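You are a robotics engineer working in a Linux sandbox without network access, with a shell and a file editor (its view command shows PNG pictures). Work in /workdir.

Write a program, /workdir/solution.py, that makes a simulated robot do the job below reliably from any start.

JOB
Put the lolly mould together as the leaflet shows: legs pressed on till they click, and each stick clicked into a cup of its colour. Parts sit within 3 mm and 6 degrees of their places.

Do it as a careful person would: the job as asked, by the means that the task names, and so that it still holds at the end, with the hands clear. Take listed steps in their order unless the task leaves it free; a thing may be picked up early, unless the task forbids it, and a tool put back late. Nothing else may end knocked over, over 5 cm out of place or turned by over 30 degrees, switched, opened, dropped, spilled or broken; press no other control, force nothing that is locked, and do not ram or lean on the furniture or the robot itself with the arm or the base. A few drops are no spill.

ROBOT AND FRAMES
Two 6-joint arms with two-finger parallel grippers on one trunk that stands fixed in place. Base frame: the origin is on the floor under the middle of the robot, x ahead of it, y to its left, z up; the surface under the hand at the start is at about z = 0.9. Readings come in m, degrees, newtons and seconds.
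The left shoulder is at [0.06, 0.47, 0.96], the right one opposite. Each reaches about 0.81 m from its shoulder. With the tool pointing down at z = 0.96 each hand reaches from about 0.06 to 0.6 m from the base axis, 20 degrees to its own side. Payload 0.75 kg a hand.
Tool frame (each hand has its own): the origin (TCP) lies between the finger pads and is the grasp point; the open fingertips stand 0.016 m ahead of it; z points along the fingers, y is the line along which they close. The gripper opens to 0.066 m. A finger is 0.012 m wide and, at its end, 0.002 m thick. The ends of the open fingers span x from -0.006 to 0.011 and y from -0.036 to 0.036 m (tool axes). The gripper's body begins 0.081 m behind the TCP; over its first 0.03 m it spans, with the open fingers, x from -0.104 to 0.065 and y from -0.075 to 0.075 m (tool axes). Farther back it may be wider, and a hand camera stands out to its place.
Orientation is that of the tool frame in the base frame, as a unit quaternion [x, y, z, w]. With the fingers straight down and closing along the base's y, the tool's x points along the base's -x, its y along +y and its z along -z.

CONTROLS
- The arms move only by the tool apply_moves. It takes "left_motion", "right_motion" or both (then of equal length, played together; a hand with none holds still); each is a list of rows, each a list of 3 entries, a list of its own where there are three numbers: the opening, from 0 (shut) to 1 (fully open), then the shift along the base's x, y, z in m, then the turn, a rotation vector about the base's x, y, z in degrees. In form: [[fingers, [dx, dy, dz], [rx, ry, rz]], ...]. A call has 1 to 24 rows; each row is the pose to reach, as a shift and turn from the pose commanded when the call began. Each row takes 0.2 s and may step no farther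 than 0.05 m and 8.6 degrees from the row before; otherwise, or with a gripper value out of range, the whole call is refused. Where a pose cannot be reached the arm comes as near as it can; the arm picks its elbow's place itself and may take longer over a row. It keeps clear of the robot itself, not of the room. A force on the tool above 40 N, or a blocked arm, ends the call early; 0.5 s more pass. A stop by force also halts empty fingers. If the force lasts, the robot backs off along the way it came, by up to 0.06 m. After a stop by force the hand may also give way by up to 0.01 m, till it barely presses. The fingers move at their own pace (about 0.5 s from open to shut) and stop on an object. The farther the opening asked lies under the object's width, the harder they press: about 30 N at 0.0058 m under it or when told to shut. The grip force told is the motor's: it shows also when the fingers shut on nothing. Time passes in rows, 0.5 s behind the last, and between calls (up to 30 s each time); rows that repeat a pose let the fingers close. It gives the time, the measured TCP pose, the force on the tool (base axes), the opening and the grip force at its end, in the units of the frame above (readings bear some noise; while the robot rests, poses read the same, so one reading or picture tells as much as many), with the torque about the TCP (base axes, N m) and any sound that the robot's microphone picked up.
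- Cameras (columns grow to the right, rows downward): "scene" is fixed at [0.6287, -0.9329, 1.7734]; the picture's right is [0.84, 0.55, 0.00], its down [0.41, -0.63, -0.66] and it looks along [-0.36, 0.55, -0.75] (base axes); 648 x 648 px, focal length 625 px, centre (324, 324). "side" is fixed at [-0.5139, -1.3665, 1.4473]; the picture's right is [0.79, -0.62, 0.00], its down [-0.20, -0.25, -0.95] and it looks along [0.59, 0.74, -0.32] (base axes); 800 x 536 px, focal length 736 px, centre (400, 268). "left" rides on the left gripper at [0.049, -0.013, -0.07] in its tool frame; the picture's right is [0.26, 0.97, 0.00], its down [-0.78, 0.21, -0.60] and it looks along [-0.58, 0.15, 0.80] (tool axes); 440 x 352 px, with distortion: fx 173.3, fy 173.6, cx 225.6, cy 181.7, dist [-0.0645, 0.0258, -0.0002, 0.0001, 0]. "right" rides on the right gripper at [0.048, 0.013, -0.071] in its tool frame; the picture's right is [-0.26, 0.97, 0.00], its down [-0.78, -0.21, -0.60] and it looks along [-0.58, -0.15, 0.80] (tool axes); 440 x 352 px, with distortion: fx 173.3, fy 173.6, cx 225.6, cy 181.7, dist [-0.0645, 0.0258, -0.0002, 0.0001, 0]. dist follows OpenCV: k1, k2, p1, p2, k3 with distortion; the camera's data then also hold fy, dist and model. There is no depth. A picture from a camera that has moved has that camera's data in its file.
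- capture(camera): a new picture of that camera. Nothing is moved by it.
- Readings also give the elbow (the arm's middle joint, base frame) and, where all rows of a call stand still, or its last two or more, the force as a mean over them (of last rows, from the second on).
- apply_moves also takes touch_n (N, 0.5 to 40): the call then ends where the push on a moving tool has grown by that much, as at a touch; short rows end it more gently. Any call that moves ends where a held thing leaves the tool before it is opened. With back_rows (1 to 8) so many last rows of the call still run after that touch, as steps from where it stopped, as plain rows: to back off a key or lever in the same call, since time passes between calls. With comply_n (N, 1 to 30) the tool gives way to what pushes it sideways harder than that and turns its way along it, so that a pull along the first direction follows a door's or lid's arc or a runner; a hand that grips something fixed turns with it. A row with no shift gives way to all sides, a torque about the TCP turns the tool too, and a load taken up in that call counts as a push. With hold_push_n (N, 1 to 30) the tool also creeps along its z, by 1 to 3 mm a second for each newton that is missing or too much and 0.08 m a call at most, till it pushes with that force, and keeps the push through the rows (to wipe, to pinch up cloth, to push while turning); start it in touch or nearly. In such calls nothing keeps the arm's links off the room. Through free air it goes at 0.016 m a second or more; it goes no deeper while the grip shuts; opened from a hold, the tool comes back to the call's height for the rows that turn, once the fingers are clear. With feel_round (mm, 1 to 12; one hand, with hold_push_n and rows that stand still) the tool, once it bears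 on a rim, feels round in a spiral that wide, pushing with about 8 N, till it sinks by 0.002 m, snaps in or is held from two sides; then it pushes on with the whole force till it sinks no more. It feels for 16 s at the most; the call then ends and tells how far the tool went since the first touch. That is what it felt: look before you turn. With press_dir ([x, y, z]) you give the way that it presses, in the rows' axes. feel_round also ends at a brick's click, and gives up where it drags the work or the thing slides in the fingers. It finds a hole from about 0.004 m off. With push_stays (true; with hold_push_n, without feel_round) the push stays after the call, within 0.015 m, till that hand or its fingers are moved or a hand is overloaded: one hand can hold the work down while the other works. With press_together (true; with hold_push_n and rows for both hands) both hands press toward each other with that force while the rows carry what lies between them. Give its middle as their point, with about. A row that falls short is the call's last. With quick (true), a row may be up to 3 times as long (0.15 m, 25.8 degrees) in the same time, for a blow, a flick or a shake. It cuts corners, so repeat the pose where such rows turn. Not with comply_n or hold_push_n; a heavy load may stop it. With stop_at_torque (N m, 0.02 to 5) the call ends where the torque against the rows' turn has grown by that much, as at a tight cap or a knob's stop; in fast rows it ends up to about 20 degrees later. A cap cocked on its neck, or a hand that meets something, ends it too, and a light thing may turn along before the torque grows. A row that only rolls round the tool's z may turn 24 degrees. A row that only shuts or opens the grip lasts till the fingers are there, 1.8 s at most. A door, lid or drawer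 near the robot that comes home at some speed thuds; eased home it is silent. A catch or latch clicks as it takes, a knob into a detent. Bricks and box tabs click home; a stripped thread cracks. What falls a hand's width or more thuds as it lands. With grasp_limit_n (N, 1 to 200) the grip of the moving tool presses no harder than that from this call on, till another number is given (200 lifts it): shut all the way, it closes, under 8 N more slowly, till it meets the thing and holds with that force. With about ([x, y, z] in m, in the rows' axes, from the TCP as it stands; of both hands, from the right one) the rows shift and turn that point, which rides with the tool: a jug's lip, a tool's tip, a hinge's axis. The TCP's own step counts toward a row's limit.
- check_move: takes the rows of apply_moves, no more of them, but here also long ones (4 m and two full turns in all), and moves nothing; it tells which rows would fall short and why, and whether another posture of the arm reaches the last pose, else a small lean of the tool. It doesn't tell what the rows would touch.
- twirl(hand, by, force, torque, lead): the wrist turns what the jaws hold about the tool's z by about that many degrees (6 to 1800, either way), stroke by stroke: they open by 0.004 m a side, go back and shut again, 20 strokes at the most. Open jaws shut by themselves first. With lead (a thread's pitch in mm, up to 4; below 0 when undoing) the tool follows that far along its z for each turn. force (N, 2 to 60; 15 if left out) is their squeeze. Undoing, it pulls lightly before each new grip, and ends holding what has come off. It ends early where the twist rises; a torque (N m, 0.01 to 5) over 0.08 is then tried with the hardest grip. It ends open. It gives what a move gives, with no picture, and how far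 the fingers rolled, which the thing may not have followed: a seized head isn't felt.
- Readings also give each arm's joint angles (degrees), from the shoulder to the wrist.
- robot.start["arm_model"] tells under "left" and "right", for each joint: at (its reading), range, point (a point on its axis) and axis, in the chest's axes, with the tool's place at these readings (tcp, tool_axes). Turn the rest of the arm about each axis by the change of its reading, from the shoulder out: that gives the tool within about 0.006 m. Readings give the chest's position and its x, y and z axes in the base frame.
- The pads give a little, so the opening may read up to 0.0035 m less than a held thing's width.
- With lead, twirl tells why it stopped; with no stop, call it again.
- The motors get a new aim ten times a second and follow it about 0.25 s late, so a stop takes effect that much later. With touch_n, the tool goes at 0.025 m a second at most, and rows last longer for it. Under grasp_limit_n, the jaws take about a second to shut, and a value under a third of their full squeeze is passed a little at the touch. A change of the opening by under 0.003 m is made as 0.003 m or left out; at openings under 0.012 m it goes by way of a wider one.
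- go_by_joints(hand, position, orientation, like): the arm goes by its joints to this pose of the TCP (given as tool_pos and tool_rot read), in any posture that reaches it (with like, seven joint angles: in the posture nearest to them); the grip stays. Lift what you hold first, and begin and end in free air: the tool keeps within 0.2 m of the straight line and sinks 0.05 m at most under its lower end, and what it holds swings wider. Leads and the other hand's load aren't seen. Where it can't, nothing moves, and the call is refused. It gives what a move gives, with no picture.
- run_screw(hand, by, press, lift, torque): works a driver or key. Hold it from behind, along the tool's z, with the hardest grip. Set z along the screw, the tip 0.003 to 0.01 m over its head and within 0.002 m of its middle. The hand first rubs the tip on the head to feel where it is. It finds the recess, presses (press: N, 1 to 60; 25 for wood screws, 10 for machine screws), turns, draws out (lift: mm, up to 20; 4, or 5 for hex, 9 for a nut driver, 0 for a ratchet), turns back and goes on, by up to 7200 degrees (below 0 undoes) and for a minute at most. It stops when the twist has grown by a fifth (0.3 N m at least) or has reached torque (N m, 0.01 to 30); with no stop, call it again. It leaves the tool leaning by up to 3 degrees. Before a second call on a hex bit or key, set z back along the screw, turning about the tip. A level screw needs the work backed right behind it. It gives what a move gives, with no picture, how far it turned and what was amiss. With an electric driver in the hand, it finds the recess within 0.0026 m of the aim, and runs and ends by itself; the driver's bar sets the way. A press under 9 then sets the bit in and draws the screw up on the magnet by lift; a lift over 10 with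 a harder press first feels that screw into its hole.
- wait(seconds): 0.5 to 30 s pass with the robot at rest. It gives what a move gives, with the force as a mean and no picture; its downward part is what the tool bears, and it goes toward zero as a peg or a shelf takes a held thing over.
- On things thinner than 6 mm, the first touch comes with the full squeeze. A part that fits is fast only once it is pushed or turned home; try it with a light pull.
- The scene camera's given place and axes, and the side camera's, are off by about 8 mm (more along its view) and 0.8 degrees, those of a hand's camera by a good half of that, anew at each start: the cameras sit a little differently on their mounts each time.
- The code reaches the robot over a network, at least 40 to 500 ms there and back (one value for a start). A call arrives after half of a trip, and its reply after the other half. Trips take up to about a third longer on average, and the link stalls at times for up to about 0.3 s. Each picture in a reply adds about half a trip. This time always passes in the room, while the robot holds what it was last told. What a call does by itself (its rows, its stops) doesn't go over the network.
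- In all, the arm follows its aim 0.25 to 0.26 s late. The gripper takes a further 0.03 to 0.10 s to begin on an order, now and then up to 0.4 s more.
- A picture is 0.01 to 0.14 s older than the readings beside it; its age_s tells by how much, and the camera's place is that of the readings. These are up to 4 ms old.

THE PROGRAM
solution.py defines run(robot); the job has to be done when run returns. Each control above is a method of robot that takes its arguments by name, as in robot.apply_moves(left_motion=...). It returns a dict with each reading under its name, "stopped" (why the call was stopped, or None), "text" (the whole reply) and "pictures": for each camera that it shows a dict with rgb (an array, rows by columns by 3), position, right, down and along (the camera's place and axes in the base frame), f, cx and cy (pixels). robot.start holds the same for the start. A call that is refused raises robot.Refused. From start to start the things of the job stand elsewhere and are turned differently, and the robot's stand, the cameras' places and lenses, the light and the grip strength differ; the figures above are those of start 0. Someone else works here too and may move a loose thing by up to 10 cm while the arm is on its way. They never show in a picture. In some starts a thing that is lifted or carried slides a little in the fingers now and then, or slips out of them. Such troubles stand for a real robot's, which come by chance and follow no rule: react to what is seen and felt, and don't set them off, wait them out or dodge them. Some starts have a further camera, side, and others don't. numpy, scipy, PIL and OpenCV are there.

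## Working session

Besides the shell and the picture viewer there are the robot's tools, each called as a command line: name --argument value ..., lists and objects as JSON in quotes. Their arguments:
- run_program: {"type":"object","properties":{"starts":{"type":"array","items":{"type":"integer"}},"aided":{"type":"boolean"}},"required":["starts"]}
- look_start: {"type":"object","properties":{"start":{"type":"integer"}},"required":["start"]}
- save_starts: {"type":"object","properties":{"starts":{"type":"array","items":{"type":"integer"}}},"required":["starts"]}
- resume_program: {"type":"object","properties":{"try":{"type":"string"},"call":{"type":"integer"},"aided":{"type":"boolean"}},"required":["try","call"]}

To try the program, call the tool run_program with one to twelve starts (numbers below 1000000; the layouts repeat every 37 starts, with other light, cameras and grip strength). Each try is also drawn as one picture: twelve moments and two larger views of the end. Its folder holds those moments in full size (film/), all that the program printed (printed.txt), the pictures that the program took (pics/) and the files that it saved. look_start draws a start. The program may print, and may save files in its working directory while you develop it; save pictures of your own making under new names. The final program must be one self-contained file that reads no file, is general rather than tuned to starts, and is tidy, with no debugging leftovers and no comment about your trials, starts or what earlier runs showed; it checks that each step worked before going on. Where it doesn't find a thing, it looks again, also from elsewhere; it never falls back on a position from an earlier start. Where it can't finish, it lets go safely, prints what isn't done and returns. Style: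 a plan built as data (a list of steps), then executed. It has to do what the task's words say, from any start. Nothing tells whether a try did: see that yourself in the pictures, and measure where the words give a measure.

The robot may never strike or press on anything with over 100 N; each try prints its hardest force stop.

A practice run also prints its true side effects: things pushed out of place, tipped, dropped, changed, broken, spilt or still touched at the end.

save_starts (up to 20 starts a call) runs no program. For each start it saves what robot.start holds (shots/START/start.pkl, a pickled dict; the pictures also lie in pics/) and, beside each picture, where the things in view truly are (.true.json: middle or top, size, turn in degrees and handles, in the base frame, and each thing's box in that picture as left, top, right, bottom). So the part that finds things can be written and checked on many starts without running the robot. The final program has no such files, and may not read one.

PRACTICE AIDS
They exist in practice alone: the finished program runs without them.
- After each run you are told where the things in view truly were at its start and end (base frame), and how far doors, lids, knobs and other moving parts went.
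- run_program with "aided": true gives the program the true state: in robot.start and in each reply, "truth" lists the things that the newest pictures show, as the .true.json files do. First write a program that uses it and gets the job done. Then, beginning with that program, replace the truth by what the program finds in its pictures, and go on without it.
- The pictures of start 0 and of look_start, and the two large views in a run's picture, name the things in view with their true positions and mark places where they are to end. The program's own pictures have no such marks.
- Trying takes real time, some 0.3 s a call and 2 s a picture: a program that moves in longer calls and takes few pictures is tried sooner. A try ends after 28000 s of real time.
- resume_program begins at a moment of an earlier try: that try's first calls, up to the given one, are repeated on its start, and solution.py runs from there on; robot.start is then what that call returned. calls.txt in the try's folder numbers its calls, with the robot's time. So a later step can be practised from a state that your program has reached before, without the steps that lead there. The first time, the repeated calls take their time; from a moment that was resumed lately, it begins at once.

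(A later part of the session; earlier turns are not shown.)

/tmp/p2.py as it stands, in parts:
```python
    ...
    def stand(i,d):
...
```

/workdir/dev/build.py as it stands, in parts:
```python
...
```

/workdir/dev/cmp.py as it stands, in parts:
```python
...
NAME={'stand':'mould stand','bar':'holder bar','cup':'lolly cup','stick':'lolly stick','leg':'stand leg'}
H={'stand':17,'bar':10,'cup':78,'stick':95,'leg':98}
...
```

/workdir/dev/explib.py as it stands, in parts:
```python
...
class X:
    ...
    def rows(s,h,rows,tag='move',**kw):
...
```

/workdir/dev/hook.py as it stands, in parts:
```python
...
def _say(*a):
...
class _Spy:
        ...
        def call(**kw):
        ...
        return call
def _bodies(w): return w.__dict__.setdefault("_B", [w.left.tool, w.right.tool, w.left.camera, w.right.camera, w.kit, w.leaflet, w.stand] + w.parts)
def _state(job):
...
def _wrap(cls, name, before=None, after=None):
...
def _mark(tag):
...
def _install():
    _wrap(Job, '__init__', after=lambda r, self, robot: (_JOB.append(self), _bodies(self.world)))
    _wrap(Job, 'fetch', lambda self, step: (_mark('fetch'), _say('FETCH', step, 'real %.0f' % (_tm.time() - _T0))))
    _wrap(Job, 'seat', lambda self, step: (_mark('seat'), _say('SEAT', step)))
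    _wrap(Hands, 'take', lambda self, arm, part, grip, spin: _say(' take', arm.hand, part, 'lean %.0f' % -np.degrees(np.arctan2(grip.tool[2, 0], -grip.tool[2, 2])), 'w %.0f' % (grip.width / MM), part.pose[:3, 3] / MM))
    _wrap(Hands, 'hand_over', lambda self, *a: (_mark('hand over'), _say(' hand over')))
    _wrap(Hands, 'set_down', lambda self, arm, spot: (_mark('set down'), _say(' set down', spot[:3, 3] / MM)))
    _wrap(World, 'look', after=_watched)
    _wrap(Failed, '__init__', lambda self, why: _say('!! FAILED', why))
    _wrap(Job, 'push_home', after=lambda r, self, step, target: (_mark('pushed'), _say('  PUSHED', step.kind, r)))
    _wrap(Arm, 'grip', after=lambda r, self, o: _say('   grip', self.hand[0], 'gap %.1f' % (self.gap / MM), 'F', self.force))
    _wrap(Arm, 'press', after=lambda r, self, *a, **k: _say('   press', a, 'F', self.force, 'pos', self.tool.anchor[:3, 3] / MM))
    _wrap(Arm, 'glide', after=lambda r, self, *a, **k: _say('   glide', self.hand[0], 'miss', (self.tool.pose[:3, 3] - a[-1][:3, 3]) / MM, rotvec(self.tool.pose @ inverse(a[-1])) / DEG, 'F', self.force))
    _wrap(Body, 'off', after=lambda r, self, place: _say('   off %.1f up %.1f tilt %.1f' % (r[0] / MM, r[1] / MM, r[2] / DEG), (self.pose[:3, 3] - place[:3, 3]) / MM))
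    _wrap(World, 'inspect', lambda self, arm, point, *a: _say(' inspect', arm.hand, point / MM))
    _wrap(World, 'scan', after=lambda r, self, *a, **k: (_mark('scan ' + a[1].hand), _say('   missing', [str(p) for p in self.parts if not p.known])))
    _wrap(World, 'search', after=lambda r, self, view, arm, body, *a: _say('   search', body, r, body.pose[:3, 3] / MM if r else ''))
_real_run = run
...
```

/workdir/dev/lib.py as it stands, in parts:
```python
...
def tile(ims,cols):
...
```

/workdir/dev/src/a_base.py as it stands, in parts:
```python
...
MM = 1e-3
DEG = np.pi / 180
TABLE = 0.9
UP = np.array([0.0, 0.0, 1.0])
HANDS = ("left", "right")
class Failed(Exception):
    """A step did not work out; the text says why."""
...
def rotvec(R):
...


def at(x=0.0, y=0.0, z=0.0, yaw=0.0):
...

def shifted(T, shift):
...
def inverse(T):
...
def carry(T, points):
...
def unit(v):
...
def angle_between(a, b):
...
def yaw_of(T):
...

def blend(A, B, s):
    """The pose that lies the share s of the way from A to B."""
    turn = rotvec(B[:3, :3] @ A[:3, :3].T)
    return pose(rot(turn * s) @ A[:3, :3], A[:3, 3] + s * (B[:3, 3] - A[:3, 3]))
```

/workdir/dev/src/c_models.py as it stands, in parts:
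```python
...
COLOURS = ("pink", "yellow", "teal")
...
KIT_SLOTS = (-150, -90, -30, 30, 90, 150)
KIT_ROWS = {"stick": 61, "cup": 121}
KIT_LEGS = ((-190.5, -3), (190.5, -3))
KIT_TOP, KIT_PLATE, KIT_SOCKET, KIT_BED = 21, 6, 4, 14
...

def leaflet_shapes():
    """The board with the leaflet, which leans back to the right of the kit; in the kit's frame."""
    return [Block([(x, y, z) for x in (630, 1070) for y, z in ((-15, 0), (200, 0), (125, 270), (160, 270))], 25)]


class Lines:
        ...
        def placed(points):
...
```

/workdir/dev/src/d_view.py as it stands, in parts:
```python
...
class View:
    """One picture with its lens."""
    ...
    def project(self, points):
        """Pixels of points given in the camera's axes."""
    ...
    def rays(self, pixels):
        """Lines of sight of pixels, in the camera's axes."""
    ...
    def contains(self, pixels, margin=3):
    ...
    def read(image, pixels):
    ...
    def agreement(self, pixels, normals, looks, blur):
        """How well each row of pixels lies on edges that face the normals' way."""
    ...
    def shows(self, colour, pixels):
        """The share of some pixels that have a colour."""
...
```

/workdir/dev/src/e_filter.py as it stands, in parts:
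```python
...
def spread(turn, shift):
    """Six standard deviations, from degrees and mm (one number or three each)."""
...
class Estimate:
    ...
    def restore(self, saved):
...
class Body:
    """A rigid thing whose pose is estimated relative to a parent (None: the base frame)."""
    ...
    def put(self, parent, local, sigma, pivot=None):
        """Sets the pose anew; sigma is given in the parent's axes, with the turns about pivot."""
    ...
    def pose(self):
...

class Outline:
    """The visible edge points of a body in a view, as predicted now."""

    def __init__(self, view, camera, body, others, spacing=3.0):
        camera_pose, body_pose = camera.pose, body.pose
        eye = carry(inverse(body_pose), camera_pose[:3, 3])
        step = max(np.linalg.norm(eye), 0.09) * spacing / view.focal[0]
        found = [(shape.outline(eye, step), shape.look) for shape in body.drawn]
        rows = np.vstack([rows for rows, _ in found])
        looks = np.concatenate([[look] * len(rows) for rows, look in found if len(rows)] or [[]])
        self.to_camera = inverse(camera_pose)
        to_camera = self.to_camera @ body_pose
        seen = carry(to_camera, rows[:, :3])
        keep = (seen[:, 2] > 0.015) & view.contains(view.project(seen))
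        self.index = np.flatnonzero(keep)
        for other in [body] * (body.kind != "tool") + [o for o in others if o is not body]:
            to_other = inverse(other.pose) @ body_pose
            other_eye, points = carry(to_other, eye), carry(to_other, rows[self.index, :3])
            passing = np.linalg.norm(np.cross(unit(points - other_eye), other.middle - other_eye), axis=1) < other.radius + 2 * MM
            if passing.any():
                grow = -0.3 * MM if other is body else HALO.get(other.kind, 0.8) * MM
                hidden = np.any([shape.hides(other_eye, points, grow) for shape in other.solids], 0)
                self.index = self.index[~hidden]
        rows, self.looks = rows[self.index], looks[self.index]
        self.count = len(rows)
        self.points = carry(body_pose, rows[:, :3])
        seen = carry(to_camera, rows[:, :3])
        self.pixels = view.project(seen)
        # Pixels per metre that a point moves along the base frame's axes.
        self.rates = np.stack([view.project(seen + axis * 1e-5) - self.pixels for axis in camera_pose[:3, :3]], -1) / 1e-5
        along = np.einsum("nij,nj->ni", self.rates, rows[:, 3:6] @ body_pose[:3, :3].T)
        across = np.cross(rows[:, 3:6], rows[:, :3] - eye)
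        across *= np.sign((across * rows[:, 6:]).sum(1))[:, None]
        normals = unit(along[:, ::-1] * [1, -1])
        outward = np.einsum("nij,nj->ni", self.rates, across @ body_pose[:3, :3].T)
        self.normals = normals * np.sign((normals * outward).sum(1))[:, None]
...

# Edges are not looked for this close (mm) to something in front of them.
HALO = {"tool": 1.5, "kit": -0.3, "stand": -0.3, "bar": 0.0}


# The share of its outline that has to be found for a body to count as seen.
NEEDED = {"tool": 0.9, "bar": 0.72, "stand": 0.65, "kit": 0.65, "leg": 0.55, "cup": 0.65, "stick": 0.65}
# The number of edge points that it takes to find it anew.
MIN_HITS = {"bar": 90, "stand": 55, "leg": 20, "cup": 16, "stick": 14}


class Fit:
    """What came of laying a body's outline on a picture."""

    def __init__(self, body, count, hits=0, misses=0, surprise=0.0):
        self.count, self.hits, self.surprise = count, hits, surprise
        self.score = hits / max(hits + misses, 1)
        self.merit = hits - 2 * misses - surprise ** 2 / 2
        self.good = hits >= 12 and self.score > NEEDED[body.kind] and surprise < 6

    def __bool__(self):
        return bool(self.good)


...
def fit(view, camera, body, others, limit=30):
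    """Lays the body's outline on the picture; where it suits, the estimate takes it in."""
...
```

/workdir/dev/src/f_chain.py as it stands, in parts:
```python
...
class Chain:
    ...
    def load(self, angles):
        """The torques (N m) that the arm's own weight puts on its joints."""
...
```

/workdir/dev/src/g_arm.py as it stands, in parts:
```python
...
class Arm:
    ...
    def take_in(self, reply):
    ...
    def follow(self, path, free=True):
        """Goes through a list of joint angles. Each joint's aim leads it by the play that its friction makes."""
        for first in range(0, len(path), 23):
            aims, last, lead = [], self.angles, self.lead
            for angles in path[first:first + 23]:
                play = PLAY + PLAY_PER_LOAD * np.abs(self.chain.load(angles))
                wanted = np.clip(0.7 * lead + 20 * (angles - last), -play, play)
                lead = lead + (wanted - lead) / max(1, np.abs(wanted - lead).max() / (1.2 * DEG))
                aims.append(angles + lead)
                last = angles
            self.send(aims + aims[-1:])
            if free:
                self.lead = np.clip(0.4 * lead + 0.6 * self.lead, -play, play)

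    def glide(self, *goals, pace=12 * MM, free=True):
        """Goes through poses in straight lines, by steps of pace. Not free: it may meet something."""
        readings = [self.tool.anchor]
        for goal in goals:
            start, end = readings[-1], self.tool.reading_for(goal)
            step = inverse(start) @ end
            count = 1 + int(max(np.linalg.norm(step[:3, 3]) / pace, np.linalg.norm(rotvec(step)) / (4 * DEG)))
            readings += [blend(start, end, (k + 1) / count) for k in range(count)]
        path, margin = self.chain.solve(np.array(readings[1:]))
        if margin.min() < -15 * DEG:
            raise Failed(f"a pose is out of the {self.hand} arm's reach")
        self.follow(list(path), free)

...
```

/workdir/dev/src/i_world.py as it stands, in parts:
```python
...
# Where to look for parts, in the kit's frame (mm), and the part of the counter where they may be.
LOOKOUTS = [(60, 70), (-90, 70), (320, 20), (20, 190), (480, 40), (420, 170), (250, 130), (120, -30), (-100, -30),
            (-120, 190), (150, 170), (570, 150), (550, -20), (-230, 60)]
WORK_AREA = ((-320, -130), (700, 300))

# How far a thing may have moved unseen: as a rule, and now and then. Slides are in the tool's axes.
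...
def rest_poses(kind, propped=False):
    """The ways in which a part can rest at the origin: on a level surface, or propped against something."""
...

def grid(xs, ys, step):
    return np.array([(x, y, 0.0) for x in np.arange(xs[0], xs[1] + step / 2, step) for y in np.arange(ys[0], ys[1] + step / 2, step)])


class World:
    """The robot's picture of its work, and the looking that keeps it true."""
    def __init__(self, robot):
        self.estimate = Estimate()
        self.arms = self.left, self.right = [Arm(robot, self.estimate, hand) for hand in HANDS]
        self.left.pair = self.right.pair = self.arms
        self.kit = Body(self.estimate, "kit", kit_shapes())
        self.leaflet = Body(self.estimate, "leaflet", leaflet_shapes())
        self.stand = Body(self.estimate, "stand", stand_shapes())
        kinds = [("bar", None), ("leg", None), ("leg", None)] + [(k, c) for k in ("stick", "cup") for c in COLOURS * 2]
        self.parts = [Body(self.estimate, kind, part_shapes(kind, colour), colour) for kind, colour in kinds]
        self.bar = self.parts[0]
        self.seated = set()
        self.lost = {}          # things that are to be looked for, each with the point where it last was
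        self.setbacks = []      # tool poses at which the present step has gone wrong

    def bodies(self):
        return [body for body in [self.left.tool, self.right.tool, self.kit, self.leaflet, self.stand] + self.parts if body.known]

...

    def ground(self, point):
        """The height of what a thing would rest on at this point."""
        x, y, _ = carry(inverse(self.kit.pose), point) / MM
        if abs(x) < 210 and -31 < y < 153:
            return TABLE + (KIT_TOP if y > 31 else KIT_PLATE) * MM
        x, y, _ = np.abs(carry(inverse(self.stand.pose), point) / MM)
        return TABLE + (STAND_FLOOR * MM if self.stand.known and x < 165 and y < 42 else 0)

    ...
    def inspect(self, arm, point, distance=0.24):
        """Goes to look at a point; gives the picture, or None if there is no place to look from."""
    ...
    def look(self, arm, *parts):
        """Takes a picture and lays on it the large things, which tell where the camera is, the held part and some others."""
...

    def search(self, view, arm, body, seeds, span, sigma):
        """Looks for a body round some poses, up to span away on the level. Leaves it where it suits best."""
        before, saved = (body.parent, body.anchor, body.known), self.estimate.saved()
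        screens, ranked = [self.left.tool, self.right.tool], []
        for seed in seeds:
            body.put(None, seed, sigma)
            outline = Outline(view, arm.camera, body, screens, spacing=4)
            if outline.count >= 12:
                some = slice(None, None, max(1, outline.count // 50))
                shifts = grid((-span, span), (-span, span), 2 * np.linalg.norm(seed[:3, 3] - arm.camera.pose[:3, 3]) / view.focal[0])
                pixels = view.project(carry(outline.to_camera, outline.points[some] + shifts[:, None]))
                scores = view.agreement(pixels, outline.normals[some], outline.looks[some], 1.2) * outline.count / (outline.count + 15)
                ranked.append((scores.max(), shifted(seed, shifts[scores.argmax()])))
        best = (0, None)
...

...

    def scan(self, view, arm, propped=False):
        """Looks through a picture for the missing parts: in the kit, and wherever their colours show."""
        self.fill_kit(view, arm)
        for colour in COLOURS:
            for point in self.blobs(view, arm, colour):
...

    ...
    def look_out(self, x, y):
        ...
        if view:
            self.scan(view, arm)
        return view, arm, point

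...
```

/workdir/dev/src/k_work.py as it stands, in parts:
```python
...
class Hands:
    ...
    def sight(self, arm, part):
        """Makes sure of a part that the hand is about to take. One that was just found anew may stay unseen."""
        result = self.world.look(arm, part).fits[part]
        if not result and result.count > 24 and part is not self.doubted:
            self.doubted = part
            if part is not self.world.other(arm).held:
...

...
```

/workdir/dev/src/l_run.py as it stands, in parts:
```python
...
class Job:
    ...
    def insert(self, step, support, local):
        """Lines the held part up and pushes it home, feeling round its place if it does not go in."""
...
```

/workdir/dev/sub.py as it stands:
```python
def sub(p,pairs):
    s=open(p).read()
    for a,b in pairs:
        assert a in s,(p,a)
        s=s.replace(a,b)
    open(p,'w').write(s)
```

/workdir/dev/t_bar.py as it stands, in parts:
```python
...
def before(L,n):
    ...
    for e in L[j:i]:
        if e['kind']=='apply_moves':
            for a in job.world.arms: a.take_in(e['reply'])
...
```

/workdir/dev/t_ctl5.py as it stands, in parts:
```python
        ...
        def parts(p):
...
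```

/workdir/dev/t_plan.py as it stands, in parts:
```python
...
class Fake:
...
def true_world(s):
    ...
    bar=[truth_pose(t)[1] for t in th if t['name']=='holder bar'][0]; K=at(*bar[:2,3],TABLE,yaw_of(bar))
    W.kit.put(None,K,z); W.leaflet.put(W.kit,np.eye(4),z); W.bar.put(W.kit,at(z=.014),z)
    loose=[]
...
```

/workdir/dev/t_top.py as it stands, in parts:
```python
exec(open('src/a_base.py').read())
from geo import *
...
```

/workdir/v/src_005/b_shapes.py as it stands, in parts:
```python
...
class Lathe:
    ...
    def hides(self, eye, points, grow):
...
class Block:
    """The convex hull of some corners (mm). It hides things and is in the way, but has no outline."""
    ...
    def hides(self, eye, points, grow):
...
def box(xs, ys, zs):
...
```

View /workdir/v/a.png

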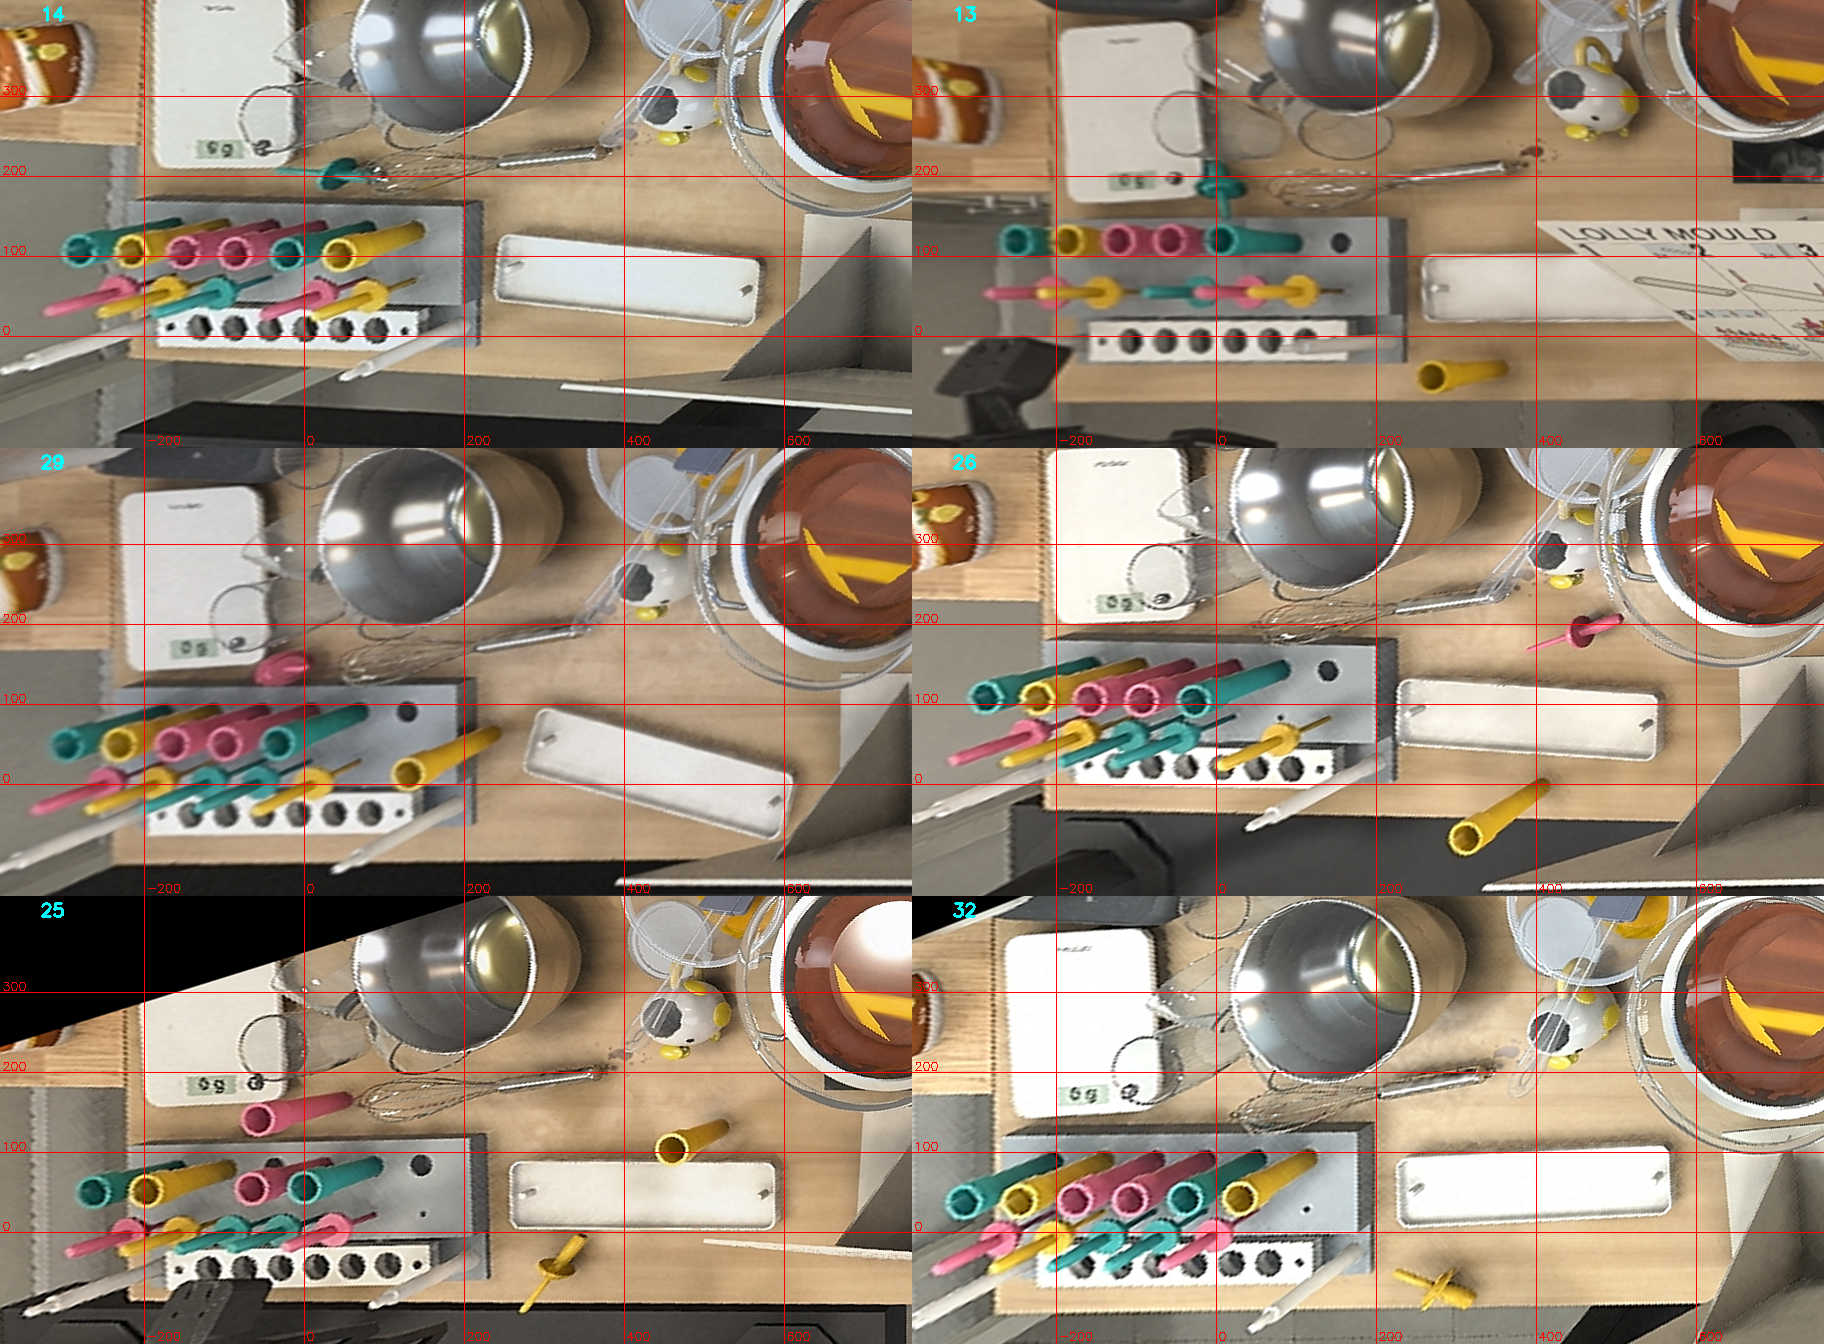

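```bash
cd /workdir/dev; cp -r src /tmp/src_009; cat > /tmp/ed.py <<'E'
import sys; sys.path.insert(0,'/workdir/dev')
from sub import sub
sub('src/e_filter.py',[
('''class Outline:
    """The visible edge points''','''# Edges are not looked for this close (mm) to something in front of them.
HALO = {"tool": 1.5, "kit": -0.3, "stand": -0.3, "bar": 0.0}


def in_sight(view, camera, body, points, screens):
    """The indices of those points of a body that lie in the picture and behind none of the screens."""
    body_pose = body.pose
    to_camera = inverse(camera.pose) @ body_pose
    eye, seen = inverse(to_camera)[:3, 3], carry(to_camera, points)
    index = np.flatnonzero((seen[:, 2] > 0.015) & view.contains(view.project(seen)))
    for other in screens:
        to_other = inverse(other.pose) @ body_pose
        other_eye, behind = carry(to_other, eye), carry(to_other, points[index])
        passing = np.linalg.norm(np.cross(unit(behind - other_eye), other.middle - other_eye), axis=1) < other.radius + 2 * MM
        if passing.any():
            grow = -0.3 * MM if other is body else HALO.get(other.kind, 0.8) * MM
            index = index[~np.any([shape.hides(other_eye, behind, grow) for shape in other.solids], 0)]
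    return index


class Outline:
    """The visible edge points'''),
('''        self.to_camera = inverse(camera_pose)
        to_camera = self.to_camera @ body_pose
        seen = carry(to_camera, rows[:, :3])
        keep = (seen[:, 2] > 0.015) & view.contains(view.project(seen))
        self.index = np.flatnonzero(keep)
        for other in [body] * (body.kind != "tool") + [o for o in others if o is not body]:
            to_other = inverse(other.pose) @ body_pose
            other_eye, points = carry(to_other, eye), carry(to_other, rows[self.index, :3])
            passing = np.linalg.norm(np.cross(unit(points - other_eye), other.middle - other_eye), axis=1) < other.radius + 2 * MM
            if passing.any():
                grow = -0.3 * MM if other is body else HALO.get(other.kind, 0.8) * MM
                hidden = np.any([shape.hides(other_eye, points, grow) for shape in other.solids], 0)
                self.index = self.index[~hidden]
        rows, self.looks = rows[self.index], looks[self.index]
        self.count = len(rows)
        self.points = carry(body_pose, rows[:, :3])
        seen = carry(to_camera, rows[:, :3])
''','''        index = in_sight(view, camera, body, rows[:, :3], [body] * (body.kind != "tool") + [o for o in others if o is not body])
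        rows, self.looks, self.count = rows[index], looks[index], len(index)
        self.to_camera = inverse(camera_pose)
        self.points = carry(body_pose, rows[:, :3])
        seen = carry(self.to_camera, self.points)
'''),
('''# Edges are not looked for this close (mm) to something in front of them.
HALO = {"tool": 1.5, "kit": -0.3, "stand": -0.3, "bar": 0.0}


# The share of its outline''','''# The share of its outline'''),
('''MIN_HITS = {"bar": 90, "stand": 55, "leg": 20, "cup": 16, "stick": 14}''','''MIN_HITS = {"bar": 90, "stand": 55, "leg": 20, "cup": 22, "stick": 22}'''),
])
sub('src/g_arm.py',[
('''        for first in range(0, len(path), 23):
''','''        path = [self.angles] + list(path)
        poses = [self.chain.placed(angles)[2] for angles in path]
        path = [angles for k in range(1, len(path))
                for angles in np.linspace(path[k - 1], path[k], 1 + steps(poses[k - 1], poses[k], 40 * MM, 6.5 * DEG))[1:]]
        for first in range(0, len(path), 23):
'''),
('''            step = inverse(start) @ end
            count = 1 + int(max(np.linalg.norm(step[:3, 3]) / pace, np.linalg.norm(rotvec(step)) / (4 * DEG)))
''','''            count = steps(start, end, pace, 4 * DEG)
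'''),
('self.follow(list(path), free)','self.follow(path, free)'),
])
sub('src/a_base.py',[
('''def blend(A, B, s):''','''def steps(A, B, length, angle):
    """How many steps of at most this length and angle lead from pose A to pose B."""
    step = inverse(A) @ B
    return 1 + int(max(np.linalg.norm(step[:3, 3]) / length, np.linalg.norm(rotvec(step)) / angle))


def blend(A, B, s):''')])
s=open('src/i_world.py').read()
a=s.index('    def search(self, view, arm, body, seeds, span, sigma):')
new='''    def colouring(self, view, arm, part):
        """The share of a coloured part that is in sight, and the share of that which has its colour."""
        points = part.middle + (part.points - part.middle) * [0.6, 0.6, 0.92]
        index = in_sight(view, arm.camera, part, points, [body for body in self.bodies() if body is not part])
        pixels = view.project(carry(inverse(arm.camera.pose) @ part.pose, points[index]))
        return len(index) / len(points), view.shows(part.colour, pixels) if len(index) else 0.0

    def unexplained(self, view, arm, colour):
        """Where the picture shows a colour outside the known parts."""
        mask = np.uint8(view.shares[colour] > 0.5)
        for part in self.parts:
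            seen = carry(inverse(arm.camera.pose) @ part.pose, part.points)
            if part.known and part.colour == colour and seen[:, 2].min() > 0.01:
                hull = cv2.convexHull(np.int32(view.project(seen)))
                cv2.polylines(cv2.fillConvexPoly(mask, hull, 0), [hull], True, 0, 5)
        return mask

    def likeliest(self, view, arm, body, seeds, span):
        """The few poses that suit a picture best, of those that lie up to span from the seeds on the level."""
        ranked = []
        for seed in seeds:
            body.put(None, seed, spread(0, 0))
            outline = Outline(view, arm.camera, body, [self.left.tool, self.right.tool], spacing=4)
            if outline.count >= 12:
                some = slice(None, None, max(1, outline.count // 50))
                shifts = grid((-span, span), (-span, span), 2 * np.linalg.norm(seed[:3, 3] - arm.camera.pose[:3, 3]) / view.focal[0])
                pixels = view.project(carry(outline.to_camera, outline.points[some] + shifts[:, None]))
                scores = view.agreement(pixels, outline.normals[some], outline.looks[some], 1.2) * outline.count / (outline.count + 15)
                ranked.append((scores.max(), shifted(seed, shifts[scores.argmax()])))
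        return [T for _, T in sorted(ranked, key=lambda pair: -pair[0])[:6 + len(seeds) // 40]]

    def search(self, view, arm, seeds, span, sigma, suits=lambda body, result: True):
        """Looks for one of some missing bodies, each given with its seeds. Notes the one that suits best, if any."""
        saved, best = self.estimate.saved(), (0, None)
        for body in seeds:
            before = body.parent, body.anchor, False
            for T in self.likeliest(view, arm, body, seeds[body], span):
                body.put(None, T, sigma, pivot=carry(T, body.middle))
                result = self.fit(view, arm, body, limit=8)
                if result and result.score > 0.72 and result.hits >= MIN_HITS[body.kind] and result.merit > best[0] and suits(body, result):
                    best = (result.merit, body, T, self.estimate.saved())
                self.estimate.restore(saved)
            self.estimate.restore(saved)
            body.parent, body.anchor, body.known = before
        if best[1]:
            _, body, T, saved = best
            body.parent, body.anchor, body.known = None, T, True
            self.estimate.restore(saved)
        return best[1]

    def search_near(self, view, arm, parts, points, span, propped, patch=None):
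        """Looks for a loose part round some points, in each way that it can rest. A coloured one has to fill a patch of pixels."""
        def suits(part, result):
            if not in_work_area(self.in_kit(carry(part.pose, part.middle))) or propped and result.hits < 35:
                return False
            if part.colour:
                visible, coloured = self.colouring(view, arm, part)
                return visible > 0.6 and coloured > 0.78 and self.unexplained(view, arm, part.colour)[patch].mean() < 0.13
            return True
        places = [at(point[0], point[1], self.ground(point)) for point in points]
        seeds = {part: [place @ rest for place in places for rest in rest_poses(part.kind, propped)] for part in parts}
        sigma = spread(8, [15, 15, 12]) if propped else spread([2.5, 2.5, 8], [15, 15, 1.5])
        return self.search(view, arm, seeds, span, sigma, suits)

    def fill_kit(self, view, arm):
        """Notes which parts stand in the kit's own places."""
        places = [("leg", at(x * MM, y * MM, KIT_PLATE * MM)) for x, y in KIT_LEGS]
        places += [(kind, at(x * MM, y * MM, KIT_SOCKET * MM)) for kind, y in KIT_ROWS.items() for x in KIT_SLOTS]
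        for kind, place in places:
            T = self.kit.pose @ place
            if any(part.known and np.linalg.norm(part.pose[:3, 3] - T[:3, 3]) < 15 * MM for part in self.parts):
                continue
            pixels = view.project(carry(inverse(arm.camera.pose) @ T, np.outer(np.linspace(55, 75, 5) * MM, UP)))
            colour = None if kind == "leg" else max(COLOURS, key=lambda c: view.shows(c, pixels))
            part = next((p for p in self.parts if not p.known and (p.kind, p.colour) == (kind, colour)), None)
            if part:
                saved = self.estimate.saved()
                part.put(self.kit, place, spread(0.7, [0.5, 0.5, 0.3]))
                visible, coloured = self.colouring(view, arm, part) if colour else (0, 0)
                result = self.fit(view, arm, part)
                if not (visible > 0.45 and coloured > 0.7 and result.score > 0.4 if colour else result and result.hits >= MIN_HITS[kind]):
                    part.known = False
                    self.estimate.restore(saved)

    def patches(self, view, arm, colour):
        """The unexplained patches of a colour over the work area: their pixels, and the points that they show."""
        _, labels, stats, middles = cv2.connectedComponentsWithStats(self.unexplained(view, arm, colour))
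        eye = arm.camera.pose[:3, 3]
        for label in 1 + np.argsort(-stats[1:, cv2.CC_STAT_AREA])[:12]:
            ray = arm.camera.pose[:3, :3] @ view.rays(middles[label])
            depth = (TABLE + 30 * MM - eye[2]) / min(ray[2], -1e-3)
            if stats[label, cv2.CC_STAT_AREA] * (depth / view.focal[0] / MM) ** 2 > 250 and in_work_area(self.in_kit(eye + ray * depth), 20):
                yield labels == label, eye + ray * depth

    def scan(self, view, arm, propped):
        """Looks through a picture for the missing coloured parts. Gives the points (with colours) that want a closer look."""
        hints = []
        for colour in COLOURS:
            for patch, point in self.patches(view, arm, colour):
                missing = {part.kind: part for part in self.parts if not part.known and part.colour == colour}.values()
                near = np.linalg.norm(point - arm.camera.pose[:3, 3]) < 0.38
                if missing and not (near and any(self.search_near(view, arm, missing, [point], 30 * MM, tilted, patch)
                                                 for tilted in (False, True)[:1 + propped])):
                    hints.append((colour, point))
        return hints

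    # ------------------------------------------------------------ looking round

    def find_large(self, arm, body, middle, height):
        """Finds the bar or the stand, which lie across the robot's front, somewhere round a point."""
        for dx, dy in ((0, 0), (0.08, 0), (-0.05, 0.08), (-0.05, -0.08), (0.12, 0.08), (0.12, -0.08)):
            point = np.array([middle[0] + dx, middle[1] + dy, TABLE])
            view = self.inspect(arm, point, 0.32)
            seeds = [at(x, y, height, yaw * DEG) for x, y, _ in grid((-0.1, 0.1), (-0.08, 0.08), 0.1) + point
                     for yaw in range(-126, -53, 4)]
            if view and self.search(view, arm, {body: seeds}, 0.055, spread([0.1, 0.1, 4], [20, 20, 0.3])):
                return view
        raise Failed(f"the {body} was not found")

    def find_kit(self):
        """Finds the kit by the bar that lies in it, and notes what stands in it."""
        arm = self.left
        view = self.find_large(arm, self.bar, (0.37, 0.17), TABLE + KIT_BED * MM)
        self.kit.put(None, at(*self.bar.pose[:2, 3], TABLE, yaw_of(self.bar.pose)), spread([0.05, 0.05, 4], [20, 20, 0.2]))
        self.bar.put(self.kit, at(z=KIT_BED * MM), spread([0.1, 0.1, 0.2], [1, 0.7, 0.2]))
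        self.surroundings.put(self.kit, np.eye(4), spread(0, 0))
        self.fit(view, arm, self.bar, limit=6)
        self.fit(view, arm, self.kit)
        self.fill_kit(view, arm)
        for x in (-85, 85):
            view = self.inspect(arm, carry(self.kit.pose, [x * MM, 0.075, 0.03]))
            if view:
                self.fill_kit(view, arm)
                self.hints = self.scan(view, arm, False) if x > 0 else []

    def survey(self):
        """Finds the kit, the stand and the parts, as far as they are not known or have been lost."""
        if not self.kit.known:
            self.find_kit()
        if not self.stand.known:
            fresh = self.stand not in self.lost
            view = self.find_large(self.right, self.stand, self.lost.get(self.stand, carry(self.kit.pose, [0.41, 0.05, 0])), TABLE)
            self.lost.pop(self.stand, None)
            if fresh:
                self.hints += self.scan(view, self.right, False)
                self.hunt(self.parts, LOOKOUTS, False)
        for part in list(self.lost):
            self.find(part, self.lost.pop(part))

    def hunt(self, wanted, lookouts, propped):
        """Looks from place to place till the wanted parts are found; first where their colours have shown."""
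        visited = []
        while not all(part.known for part in wanted):
            colours = {part.colour for part in wanted if not part.known}
            spots = [self.in_kit(point) for colour, point in self.hints if colour in colours] + list(lookouts)
            spot = next((spot for spot in spots if all(np.hypot(*np.subtract(spot, old)) > 45 for old in visited)), None)
            if spot is None:
                break
            visited.append(spot)
            arm, point = self.left if spot[0] < 220 else self.right, carry(self.kit.pose, np.r_[spot, 30] * MM)
            view = self.inspect(arm, point)
            if view:
                self.fill_kit(view, arm)
                self.hints += self.scan(view, arm, propped)
                for part in wanted:
                    if propped and not part.colour and not part.known:
                        self.search_near(view, arm, [part], point + grid((-0.08, 0.08), (-0.08, 0.08), 0.08), 42 * MM, part is self.bar)
        self.hints = []

    def find(self, part, point):
        """Looks for a part that has been moved or has fallen: near a point, round about it, then all over."""
        spot = self.in_kit(point)
        around = [spot + shift for shift in ((0, 0), (-80, 0), (80, 0), (0, 80), (0, -70))]
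        self.hunt([part], around + sorted(LOOKOUTS, key=lambda lookout: np.hypot(*(lookout - spot))), True)
'''
open('src/i_world.py','w').write(s[:a]+new)
sub('src/i_world.py',[
('''LOOKOUTS = [(60, 70), (-90, 70), (320, 20), (20, 190), (480, 40), (420, 170), (250, 130), (120, -30), (-100, -30),
            (-120, 190), (150, 170), (570, 150), (550, -20), (-230, 60)]
WORK_AREA = ((-320, -130), (700, 300))
''','''LOOKOUTS = [(20, 190), (320, 20), (440, 160), (-60, -20), (250, 130), (480, 20), (120, -20), (30, 80), (-120, 120), (570, 110)]
WORK_AREA = np.array([(-240, -110), (660, 245)])
'''),
('''def grid(xs, ys, step):''','''def in_work_area(spot, margin=0):
    return (spot > WORK_AREA[0] - margin).all() and (spot < WORK_AREA[1] + margin).all()


def grid(xs, ys, step):'''),
('''        self.leaflet = Body(self.estimate, "leaflet", leaflet_shapes())''','''        self.surroundings = Body(self.estimate, "surroundings", surrounding_shapes())'''),
('self.kit, self.leaflet, self.stand]','self.kit, self.surroundings, self.stand]'),
('''        self.setbacks = [] ''','''        self.hints = []         # colours that have shown without a part to explain them, each with its point
        self.setbacks = [] '''),
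('''    def ground(self, point):
        """The height of what a thing would rest on at this point."""
        x, y, _ = carry(inverse(self.kit.pose), point) / MM
''','''    def in_kit(self, point):
        """A point's place on the level, in the kit's frame (mm)."""
        return carry(inverse(self.kit.pose), point)[:2] / MM

    def ground(self, point):
        """The height of what a thing would rest on at this point."""
        x, y = self.in_kit(point)
'''),
])
sub('src/c_models.py',[
('''def leaflet_shapes():
    """The board with the leaflet, which leans back to the right of the kit; in the kit's frame."""
    return [Block([(x, y, z) for x in (630, 1070) for y, z in ((-15, 0), (200, 0), (125, 270), (160, 270))], 25)]''',
'''def surrounding_shapes():
    """The leaflet's board, which leans back to the right of the kit, and the kitchenware behind; in the kit's frame."""
    return [Block([(x, y, z) for x in (630, 1070) for y, z in ((-15, 0), (200, 0), (125, 270), (160, 270))], 25),
            box((-200, 700), (275, 450), (0, 115))]''')])
sub('src/k_work.py',[
('''        result = self.world.look(arm, part).fits[part]
        if not result and result.count > 24 and part is not self.doubted:
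''','''        view = self.world.look(arm, part)
        trusted = part is self.doubted and (not part.colour or self.world.colouring(view, arm, part)[1] > 0.75)
        if not view.fits[part] and view.fits[part].count > 24 and not trusted:
''')])
sub('hook.py',[('w.leaflet','w.surroundings'),
("""after=lambda r, self, view, arm, body, *a: _say('   search', body, r, body.pose[:3, 3] / MM if r else '')""","""after=lambda r, self, view, arm, seeds, *a: _say('   search', [str(b) for b in seeds], r, (self.in_kit(carry(r.pose, r.middle)), r.pose[:3, 2]) if r and self.kit.known else '')"""),
("""    _wrap(World, 'search',""","""    _wrap(World, 'fill_kit', after=lambda r, self, *a, **k: (_mark('fill ' + a[1].hand), _say('   kit missing', [str(p) for p in self.parts if not p.known])))
    _wrap(World, 'search',""")])
sub('t_plan.py',[('W.leaflet','W.surroundings')])
E
python3 /tmp/ed.py && python3 build.py; grep -n leaflet *.py | head
```

```text
2081 lines
```

```bash
cd /workdir/dev; cat > /tmp/ed.py <<'E'
import sys; sys.path.insert(0,'/workdir/dev')
from sub import sub
sub('src/i_world.py',[
('''        self.fill_kit(view, arm)
        for x in (-85, 85):
            view = self.inspect(arm, carry(self.kit.pose, [x * MM, 0.075, 0.03]))
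            if view:
                self.fill_kit(view, arm)
                self.hints = self.scan(view, arm, False) if x > 0 else []
''','''        self.scan(view, arm)
'''),
('''    def scan(self, view, arm, propped):
        """Looks through a picture for the missing coloured parts. Gives the points (with colours) that want a closer look."""
        hints = []
''','''    def scan(self, view, arm, propped=False):
        """Looks through a picture for the missing parts: in the kit, and wherever their colours show."""
        self.fill_kit(view, arm)
'''),
('''                    hints.append((colour, point))
        return hints
''','''                    self.hints.append((colour, self.in_kit(point)))
'''),
('self.hints += self.scan(view, self.right, False)','self.scan(view, self.right)'),
('''                self.fill_kit(view, arm)
                self.hints += self.scan(view, arm, propped)
''','''                self.scan(view, arm, propped)
'''),
('''            spots = [self.in_kit(point) for colour, point in self.hints if colour in colours] + list(lookouts)
            spot = next((spot for spot in spots if all(np.hypot(*np.subtract(spot, old)) > 45 for old in visited)), None)
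''','''            spots = [spot for colour, spot in self.hints if colour in colours and far_from(spot, [
                self.in_kit(carry(part.pose, part.middle)) for part in self.parts if part.known and part.colour == colour])]
            spot = next((spot for spot in spots + list(lookouts) if far_from(spot, visited)), None)
'''),
('''def grid(xs, ys, step):''','''def far_from(spot, others):
    return all(np.hypot(*np.subtract(spot, other)) > 45 for other in others)


def grid(xs, ys, step):'''),
('''LOOKOUTS = [(20, 190), (320, 20), (440, 160), (-60, -20), (250, 130), (480, 20), (120, -20), (30, 80), (-120, 120), (570, 110)]''',
'''LOOKOUTS = [(60, 70), (-90, 70), (20, 190), (320, 20), (440, 160), (250, 130), (480, 20), (-60, -30), (120, -30), (570, 110)]'''),
('each with its point\n        self.setbacks','each with its spot\n        self.setbacks'),
])
sub('hook.py',[("""    _wrap(World, 'fill_kit', after=lambda r, self, *a, **k: (_mark('fill ' + a[1].hand), _say('   kit missing', [str(p) for p in self.parts if not p.known])))
""",""),("[str(p) for p in self.parts if not p.known])))\n    _wrap(World, 'search'","[str(p) for p in self.parts if not p.known], [(c[0], s.round()) for c, s in self.hints])))\n    _wrap(World, 'search'")])
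E
python3 /tmp/ed.py && python3 build.py
cat > t_survey.py <<'E'
"replays the survey pictures of runs through the present code"
from t_bar import *
import sys
def report(W,truth_all):
    out=[]
    for p in W.parts:
        if p.known and p.colour:
            mid=carry(p.pose,[0,0,H[p.kind]*MM/2]); ts=[t for t in truth_all if t['name']==NAME[p.kind]]
            t=min(ts,key=lambda t:np.linalg.norm(mid-t['centre'])); d=np.linalg.norm(mid-t['centre'])/MM
            if p.parent is None or d>12: out.append('%s%s %s d%.0f dt%.0f'%('KIT ' if p.parent else '',p,W.in_kit(mid).round(),d,angle_between(p.pose[:3,2],UP)/DEG-t['tilt']))
    return 'missing %s loose %s hints %s'%([str(p) for p in W.parts if not p.known],out,[(c[0],*s.round()) for c,s in W.hints])
for run in sys.argv[1:]:
    L=load(run); job=Job(Fake(L[0]['reply'])); W=job.world; first=next(e['state']['n'] for e in L if e['kind']=='state' and e['tag']=='fetch')
    truth=[t for e in L if e.get('n',99)<=first and 'reply' in e for t in e['reply'].get('truth',[])]+L[0]['reply']['truth']
    for e in L:
        if e.get('n',0)>first: break
        if e['kind']=='apply_moves':
            for a in W.arms: a.take_in(e['reply'])
        if e['kind']=='capture':
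            arm=W.arms[HANDS.index(e['kw']['camera'])]; arm.robot=SimpleNamespace(capture=lambda camera:e['reply']); W.inspect=lambda arm,*a: W.look(arm); t=time.time(); W.hints=[]
            if not W.kit.known: W.find_kit()
            elif not W.stand.known: W.scan(W.find_large(arm,W.stand,carry(W.kit.pose,[0.41,0.05,0]),TABLE),arm)
            else: W.scan(W.look(arm),arm)
            print(run,e['n'],'%.0fs'%(time.time()-t),report(W,truth).replace('np.float64','').replace("'",''),flush=True)
E
(python3 t_survey.py 009_start51 009_start66 008_start5 005_start0 > /tmp/l1.txt 2>&1 &) ; python3 t_survey.py 009_start60 009_start73 008_start62 007_start32 > /tmp/l2.txt 2>&1; sleep 20; cat /tmp/l1.txt /tmp/l2.txt | sed 's/yellow/y/g;s/pink/p/g;s/teal/t/g;s/\.0//g;s/[()]//g;s/_start//'
```

```text
2078 lines
00951 3 6s missing [y stick, p stick, y stick, t stick, y cup, t cup] loose [] hints [p, -173, 67, y, 153, 159, t, 55, 181]
00951 5 6s missing [p stick, y stick, t stick, y cup, t cup] loose [] hints [y, 155, 113, y, 495, 264]
00951 7 3s missing [p stick, t stick, y cup] loose [] hints [p, -166, 76, y, 158, 144, t, 62, 178]
00966 2 8s missing [p stick, p cup, y cup, t cup] loose [] hints [p, 12, 172, y, 250, 94, t, 101, 124]
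00966 4 7s missing [p stick, p cup, t cup] loose [y cup [+233  +82] d3 dt1] hints [t, 90, 123]
00966 6 2s missing [p stick] loose [y cup [+233  +82] d4 dt1] hints [p, -8, 167]
00966 8 0s missing [p stick] loose [y cup [+233  +82] d4 dt1] hints []
00966 10 1s missing [p stick] loose [y cup [+233  +82] d4 dt1] hints []
00966 12 2s missing [] loose [p stick [  +4 +177] d3 dt0, y cup [+233  +82] d4 dt1] hints []
0085 3 9s missing [y stick, t cup, p cup, y cup, t cup] loose [] hints [p, -33, 139, y, 297, -32, t, 199, -51, t, -174, 130]
0085 5 8s missing [t cup, p cup, y cup, t cup] loose [y stick [+343  -34] d3 dt2] hints [t, 161, -54]
0085 7 1s missing [t cup] loose [y stick [+344  -34] d3 dt1] hints []
0050 3 7s missing [leg, y stick, y cup] loose [] hints []
0050 5 5s missing [leg, y stick, y cup] loose [] hints []
0050 7 0s missing [leg, y stick, y cup] loose [] hints []
0050 9 0s missing [leg, y stick, y cup] loose [] hints []
0050 11 4s missing [y cup] loose [y stick [+390  -43] d1 dt-1] hints [y, 267, -24]
0050 13 0s missing [y cup] loose [y stick [+390  -43] d1 dt-1] hints []
0050 15 1s missing [y cup] loose [y stick [+390  -43] d1 dt-1] hints [y, 491, 253]
0050 17 1s missing [y cup] loose [y stick [+390  -43] d1 dt-1] hints [y, 494, 248]
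0050 20 0s missing [y cup] loose [y stick [+390  -43] d1 dt-1] hints []
0050 23 1s missing [y cup] loose [y stick [+390  -43] d2 dt-1] hints [y, 299, -16]
00960 2 9s missing [p stick, p stick, y stick, t cup, y cup] loose [t cup [-58 -58] d1 dt1] hints [p, 89, 78, p, -168, 69, y, 167, 70, t, -161, 155]
00960 4 6s missing [p stick, t cup, y cup] loose [t cup [-58 -58] d2 dt1] hints [y, 139, 125]
00960 6 2s missing [p stick] loose [t cup [-58 -57] d2 dt1] hints [p, -166, 76]
00973 3 10s missing [leg, y stick, y cup, t cup, p cup, y cup, t cup] loose [] hints [p, 33, 214, y, 414, 121, y, 157, 133, y, -108, 123, t, 284, 112, t, -175, 127]
00973 5 8s missing [leg, t cup, p cup, y cup] loose [y stick [+456 +127] d8 dt3, t cup [+253 +101] d9 dt5] hints [y, 488, 262]
00973 7 1s missing [leg] loose [y stick [+456 +127] d8 dt3, p cup [ +37 +190] d11 dt4, t cup [+253 +101] d9 dt5] hints []
00973 9 0s missing [] loose [y stick [+456 +127] d8 dt3, p cup [ +37 +190] d9 dt4, t cup [+253 +101] d9 dt5] hints []
00862 2 6s missing [leg, y stick, p cup, y cup] loose [] hints []
00862 4 9s missing [leg, p cup, y cup] loose [y stick [+308  -15] d4 dt1] hints [p, 58, 188, y, 514, 168]
00862 6 1s missing [y cup] loose [y stick [+308  -16] d3 dt1, p cup [ +35 +203] d7 dt3] hints []
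00732 3 10s missing [y stick, p stick, y cup, t cup] loose [y stick [+302  -35] d2 dt1] hints [y, -117, 157]
00732 5 6s missing [y stick, p stick, y cup, t cup] loose [y stick [+302  -34] d1 dt1] hints []
00732 7 1s missing [] loose [y stick [+302  -34] d2 dt1] hints []
```

```bash
cd /workdir/dev; cat > /tmp/dbg.py <<'E'
import sys; sys.path.insert(0,'/workdir/dev')
import lib
_s=lib.World.search
def s(self,view,arm,seeds,span,sigma,suits=lambda b,r:True):
    if not next(iter(seeds)).colour: return _s(self,view,arm,seeds,span,sigma,suits)
    _f=self.fit; rows=[]
    patch=suits.__closure__[suits.__code__.co_freevars.index('patch')].cell_contents
    def f(view,arm,body,limit=30):
        r=_f(view,arm,body,limit)
        if r: rows.append((r.merit,'      %s %s z%.1f q%.2f h%d/%d v%.2f f%.2f s%.2f'%(body,self.in_kit(lib.carry(body.pose,body.middle)).round(),body.pose[2,2],r.score,r.hits,r.count,*self.colouring(view,arm,body),self.unexplained(view,arm,body.colour)[patch].mean())))
        return r
    self.fit=f; r=_s(self,view,arm,seeds,span,sigma,suits); del self.fit
    if not r and rows: print(max(rows)[1])
    return r
lib.World.search=s
exec(open('/workdir/dev/t_survey.py').read())
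E
(python3 /tmp/dbg.py 009_start66 008_start5 005_start0 > /tmp/l1.txt 2>&1 &) ; python3 /tmp/dbg.py 009_start51 009_start73 008_start62 > /tmp/l2.txt 2>&1; sleep 15; cat /tmp/l1.txt /tmp/l2.txt | cut -c1-90 | sed 's/missing.*//'
```

```text
      pink stick [  +2.0 +175.0] z0.3 q0.81 h13/19 v0.55 f0.88 s0.00
009_start66 2 9s 
009_start66 4 7s 
009_start66 6 2s 
009_start66 8 0s 
009_start66 10 0s 
009_start66 12 2s 
      pink cup [ -40.0 +140.0] z0.1 q0.78 h14/18 v0.06 f1.00 s0.00
      teal cup [+188.0  -56.0] z1.0 q0.90 h18/20 v0.78 f0.60 s0.00
008_start5 3 8s 
008_start5 5 8s 
008_start5 7 1s 
005_start0 3 6s 
005_start0 5 6s 
005_start0 7 1s 
005_start0 9 0s 
      yellow cup [+276.0  -23.0] z1.0 q0.68 h19/28 v1.00 f0.57 s0.00
005_start0 11 5s 
005_start0 13 0s 
005_start0 15 1s 
      yellow cup [+521.0 +274.0] z0.1 q0.70 h14/20 v0.30 f0.71 s0.00
005_start0 17 1s 
005_start0 20 0s 
      yellow cup [+274.0  -23.0] z1.0 q0.69 h29/49 v1.00 f0.94 s0.00
005_start0 23 1s 
009_start51 3 7s 
009_start51 5 7s 
      pink stick [-163.0  +68.0] z-0.3 q0.88 h21/34 v0.36 f1.00 s0.00
      yellow cup [+160.0 +141.0] z0.1 q0.79 h23/29 v0.35 f0.86 s0.00
      teal stick [ +92.0 +180.0] z-0.3 q0.76 h16/27 v0.18 f0.91 s0.05
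009_start51 7 4s 
      pink cup [ +34.0 +206.0] z0.1 q0.68 h19/35 v0.92 f0.84 s0.01
      yellow cup [-111.0 +130.0] z0.1 q1.00 h12/12 v0.14 f0.73 s0.00
      teal cup [+254.0  +98.0] z1.0 q0.92 h34/39 v1.00 f0.65 s0.00
009_start73 3 12s 
009_start73 5 8s 
009_start73 7 1s 
009_start73 9 0s 
008_start62 2 6s 
      yellow cup [+505.0 +154.0] z1.0 q0.81 h21/28 v0.80 f0.96 s0.00
008_start62 4 9s 
008_start62 6 2s 
```

```bash
cd /workdir/dev; python3 - <<'E'
from t_bar import *
ims=[]
for run,n,c in (('005_start0',11,'yellow'),('005_start0',23,'yellow'),('008_start5',3,'teal'),('009_start73',3,'teal')):
    L=load(run); e=call(L,n); p=e['reply']['pictures'][e['kw']['camera']]; v=View(p)
    im=np.ascontiguousarray(p['rgb'][...,::-1]); sh=np.uint8(np.dstack([v.shares[c]]*3)*255)
    ims+=[cv2.resize(x,None,fx=1.5,fy=1.5,interpolation=cv2.INTER_CUBIC) for x in (im,sh)]
cv2.imwrite('/workdir/v/a.png',tile(ims,2))
E
```

```text
(no output)
```

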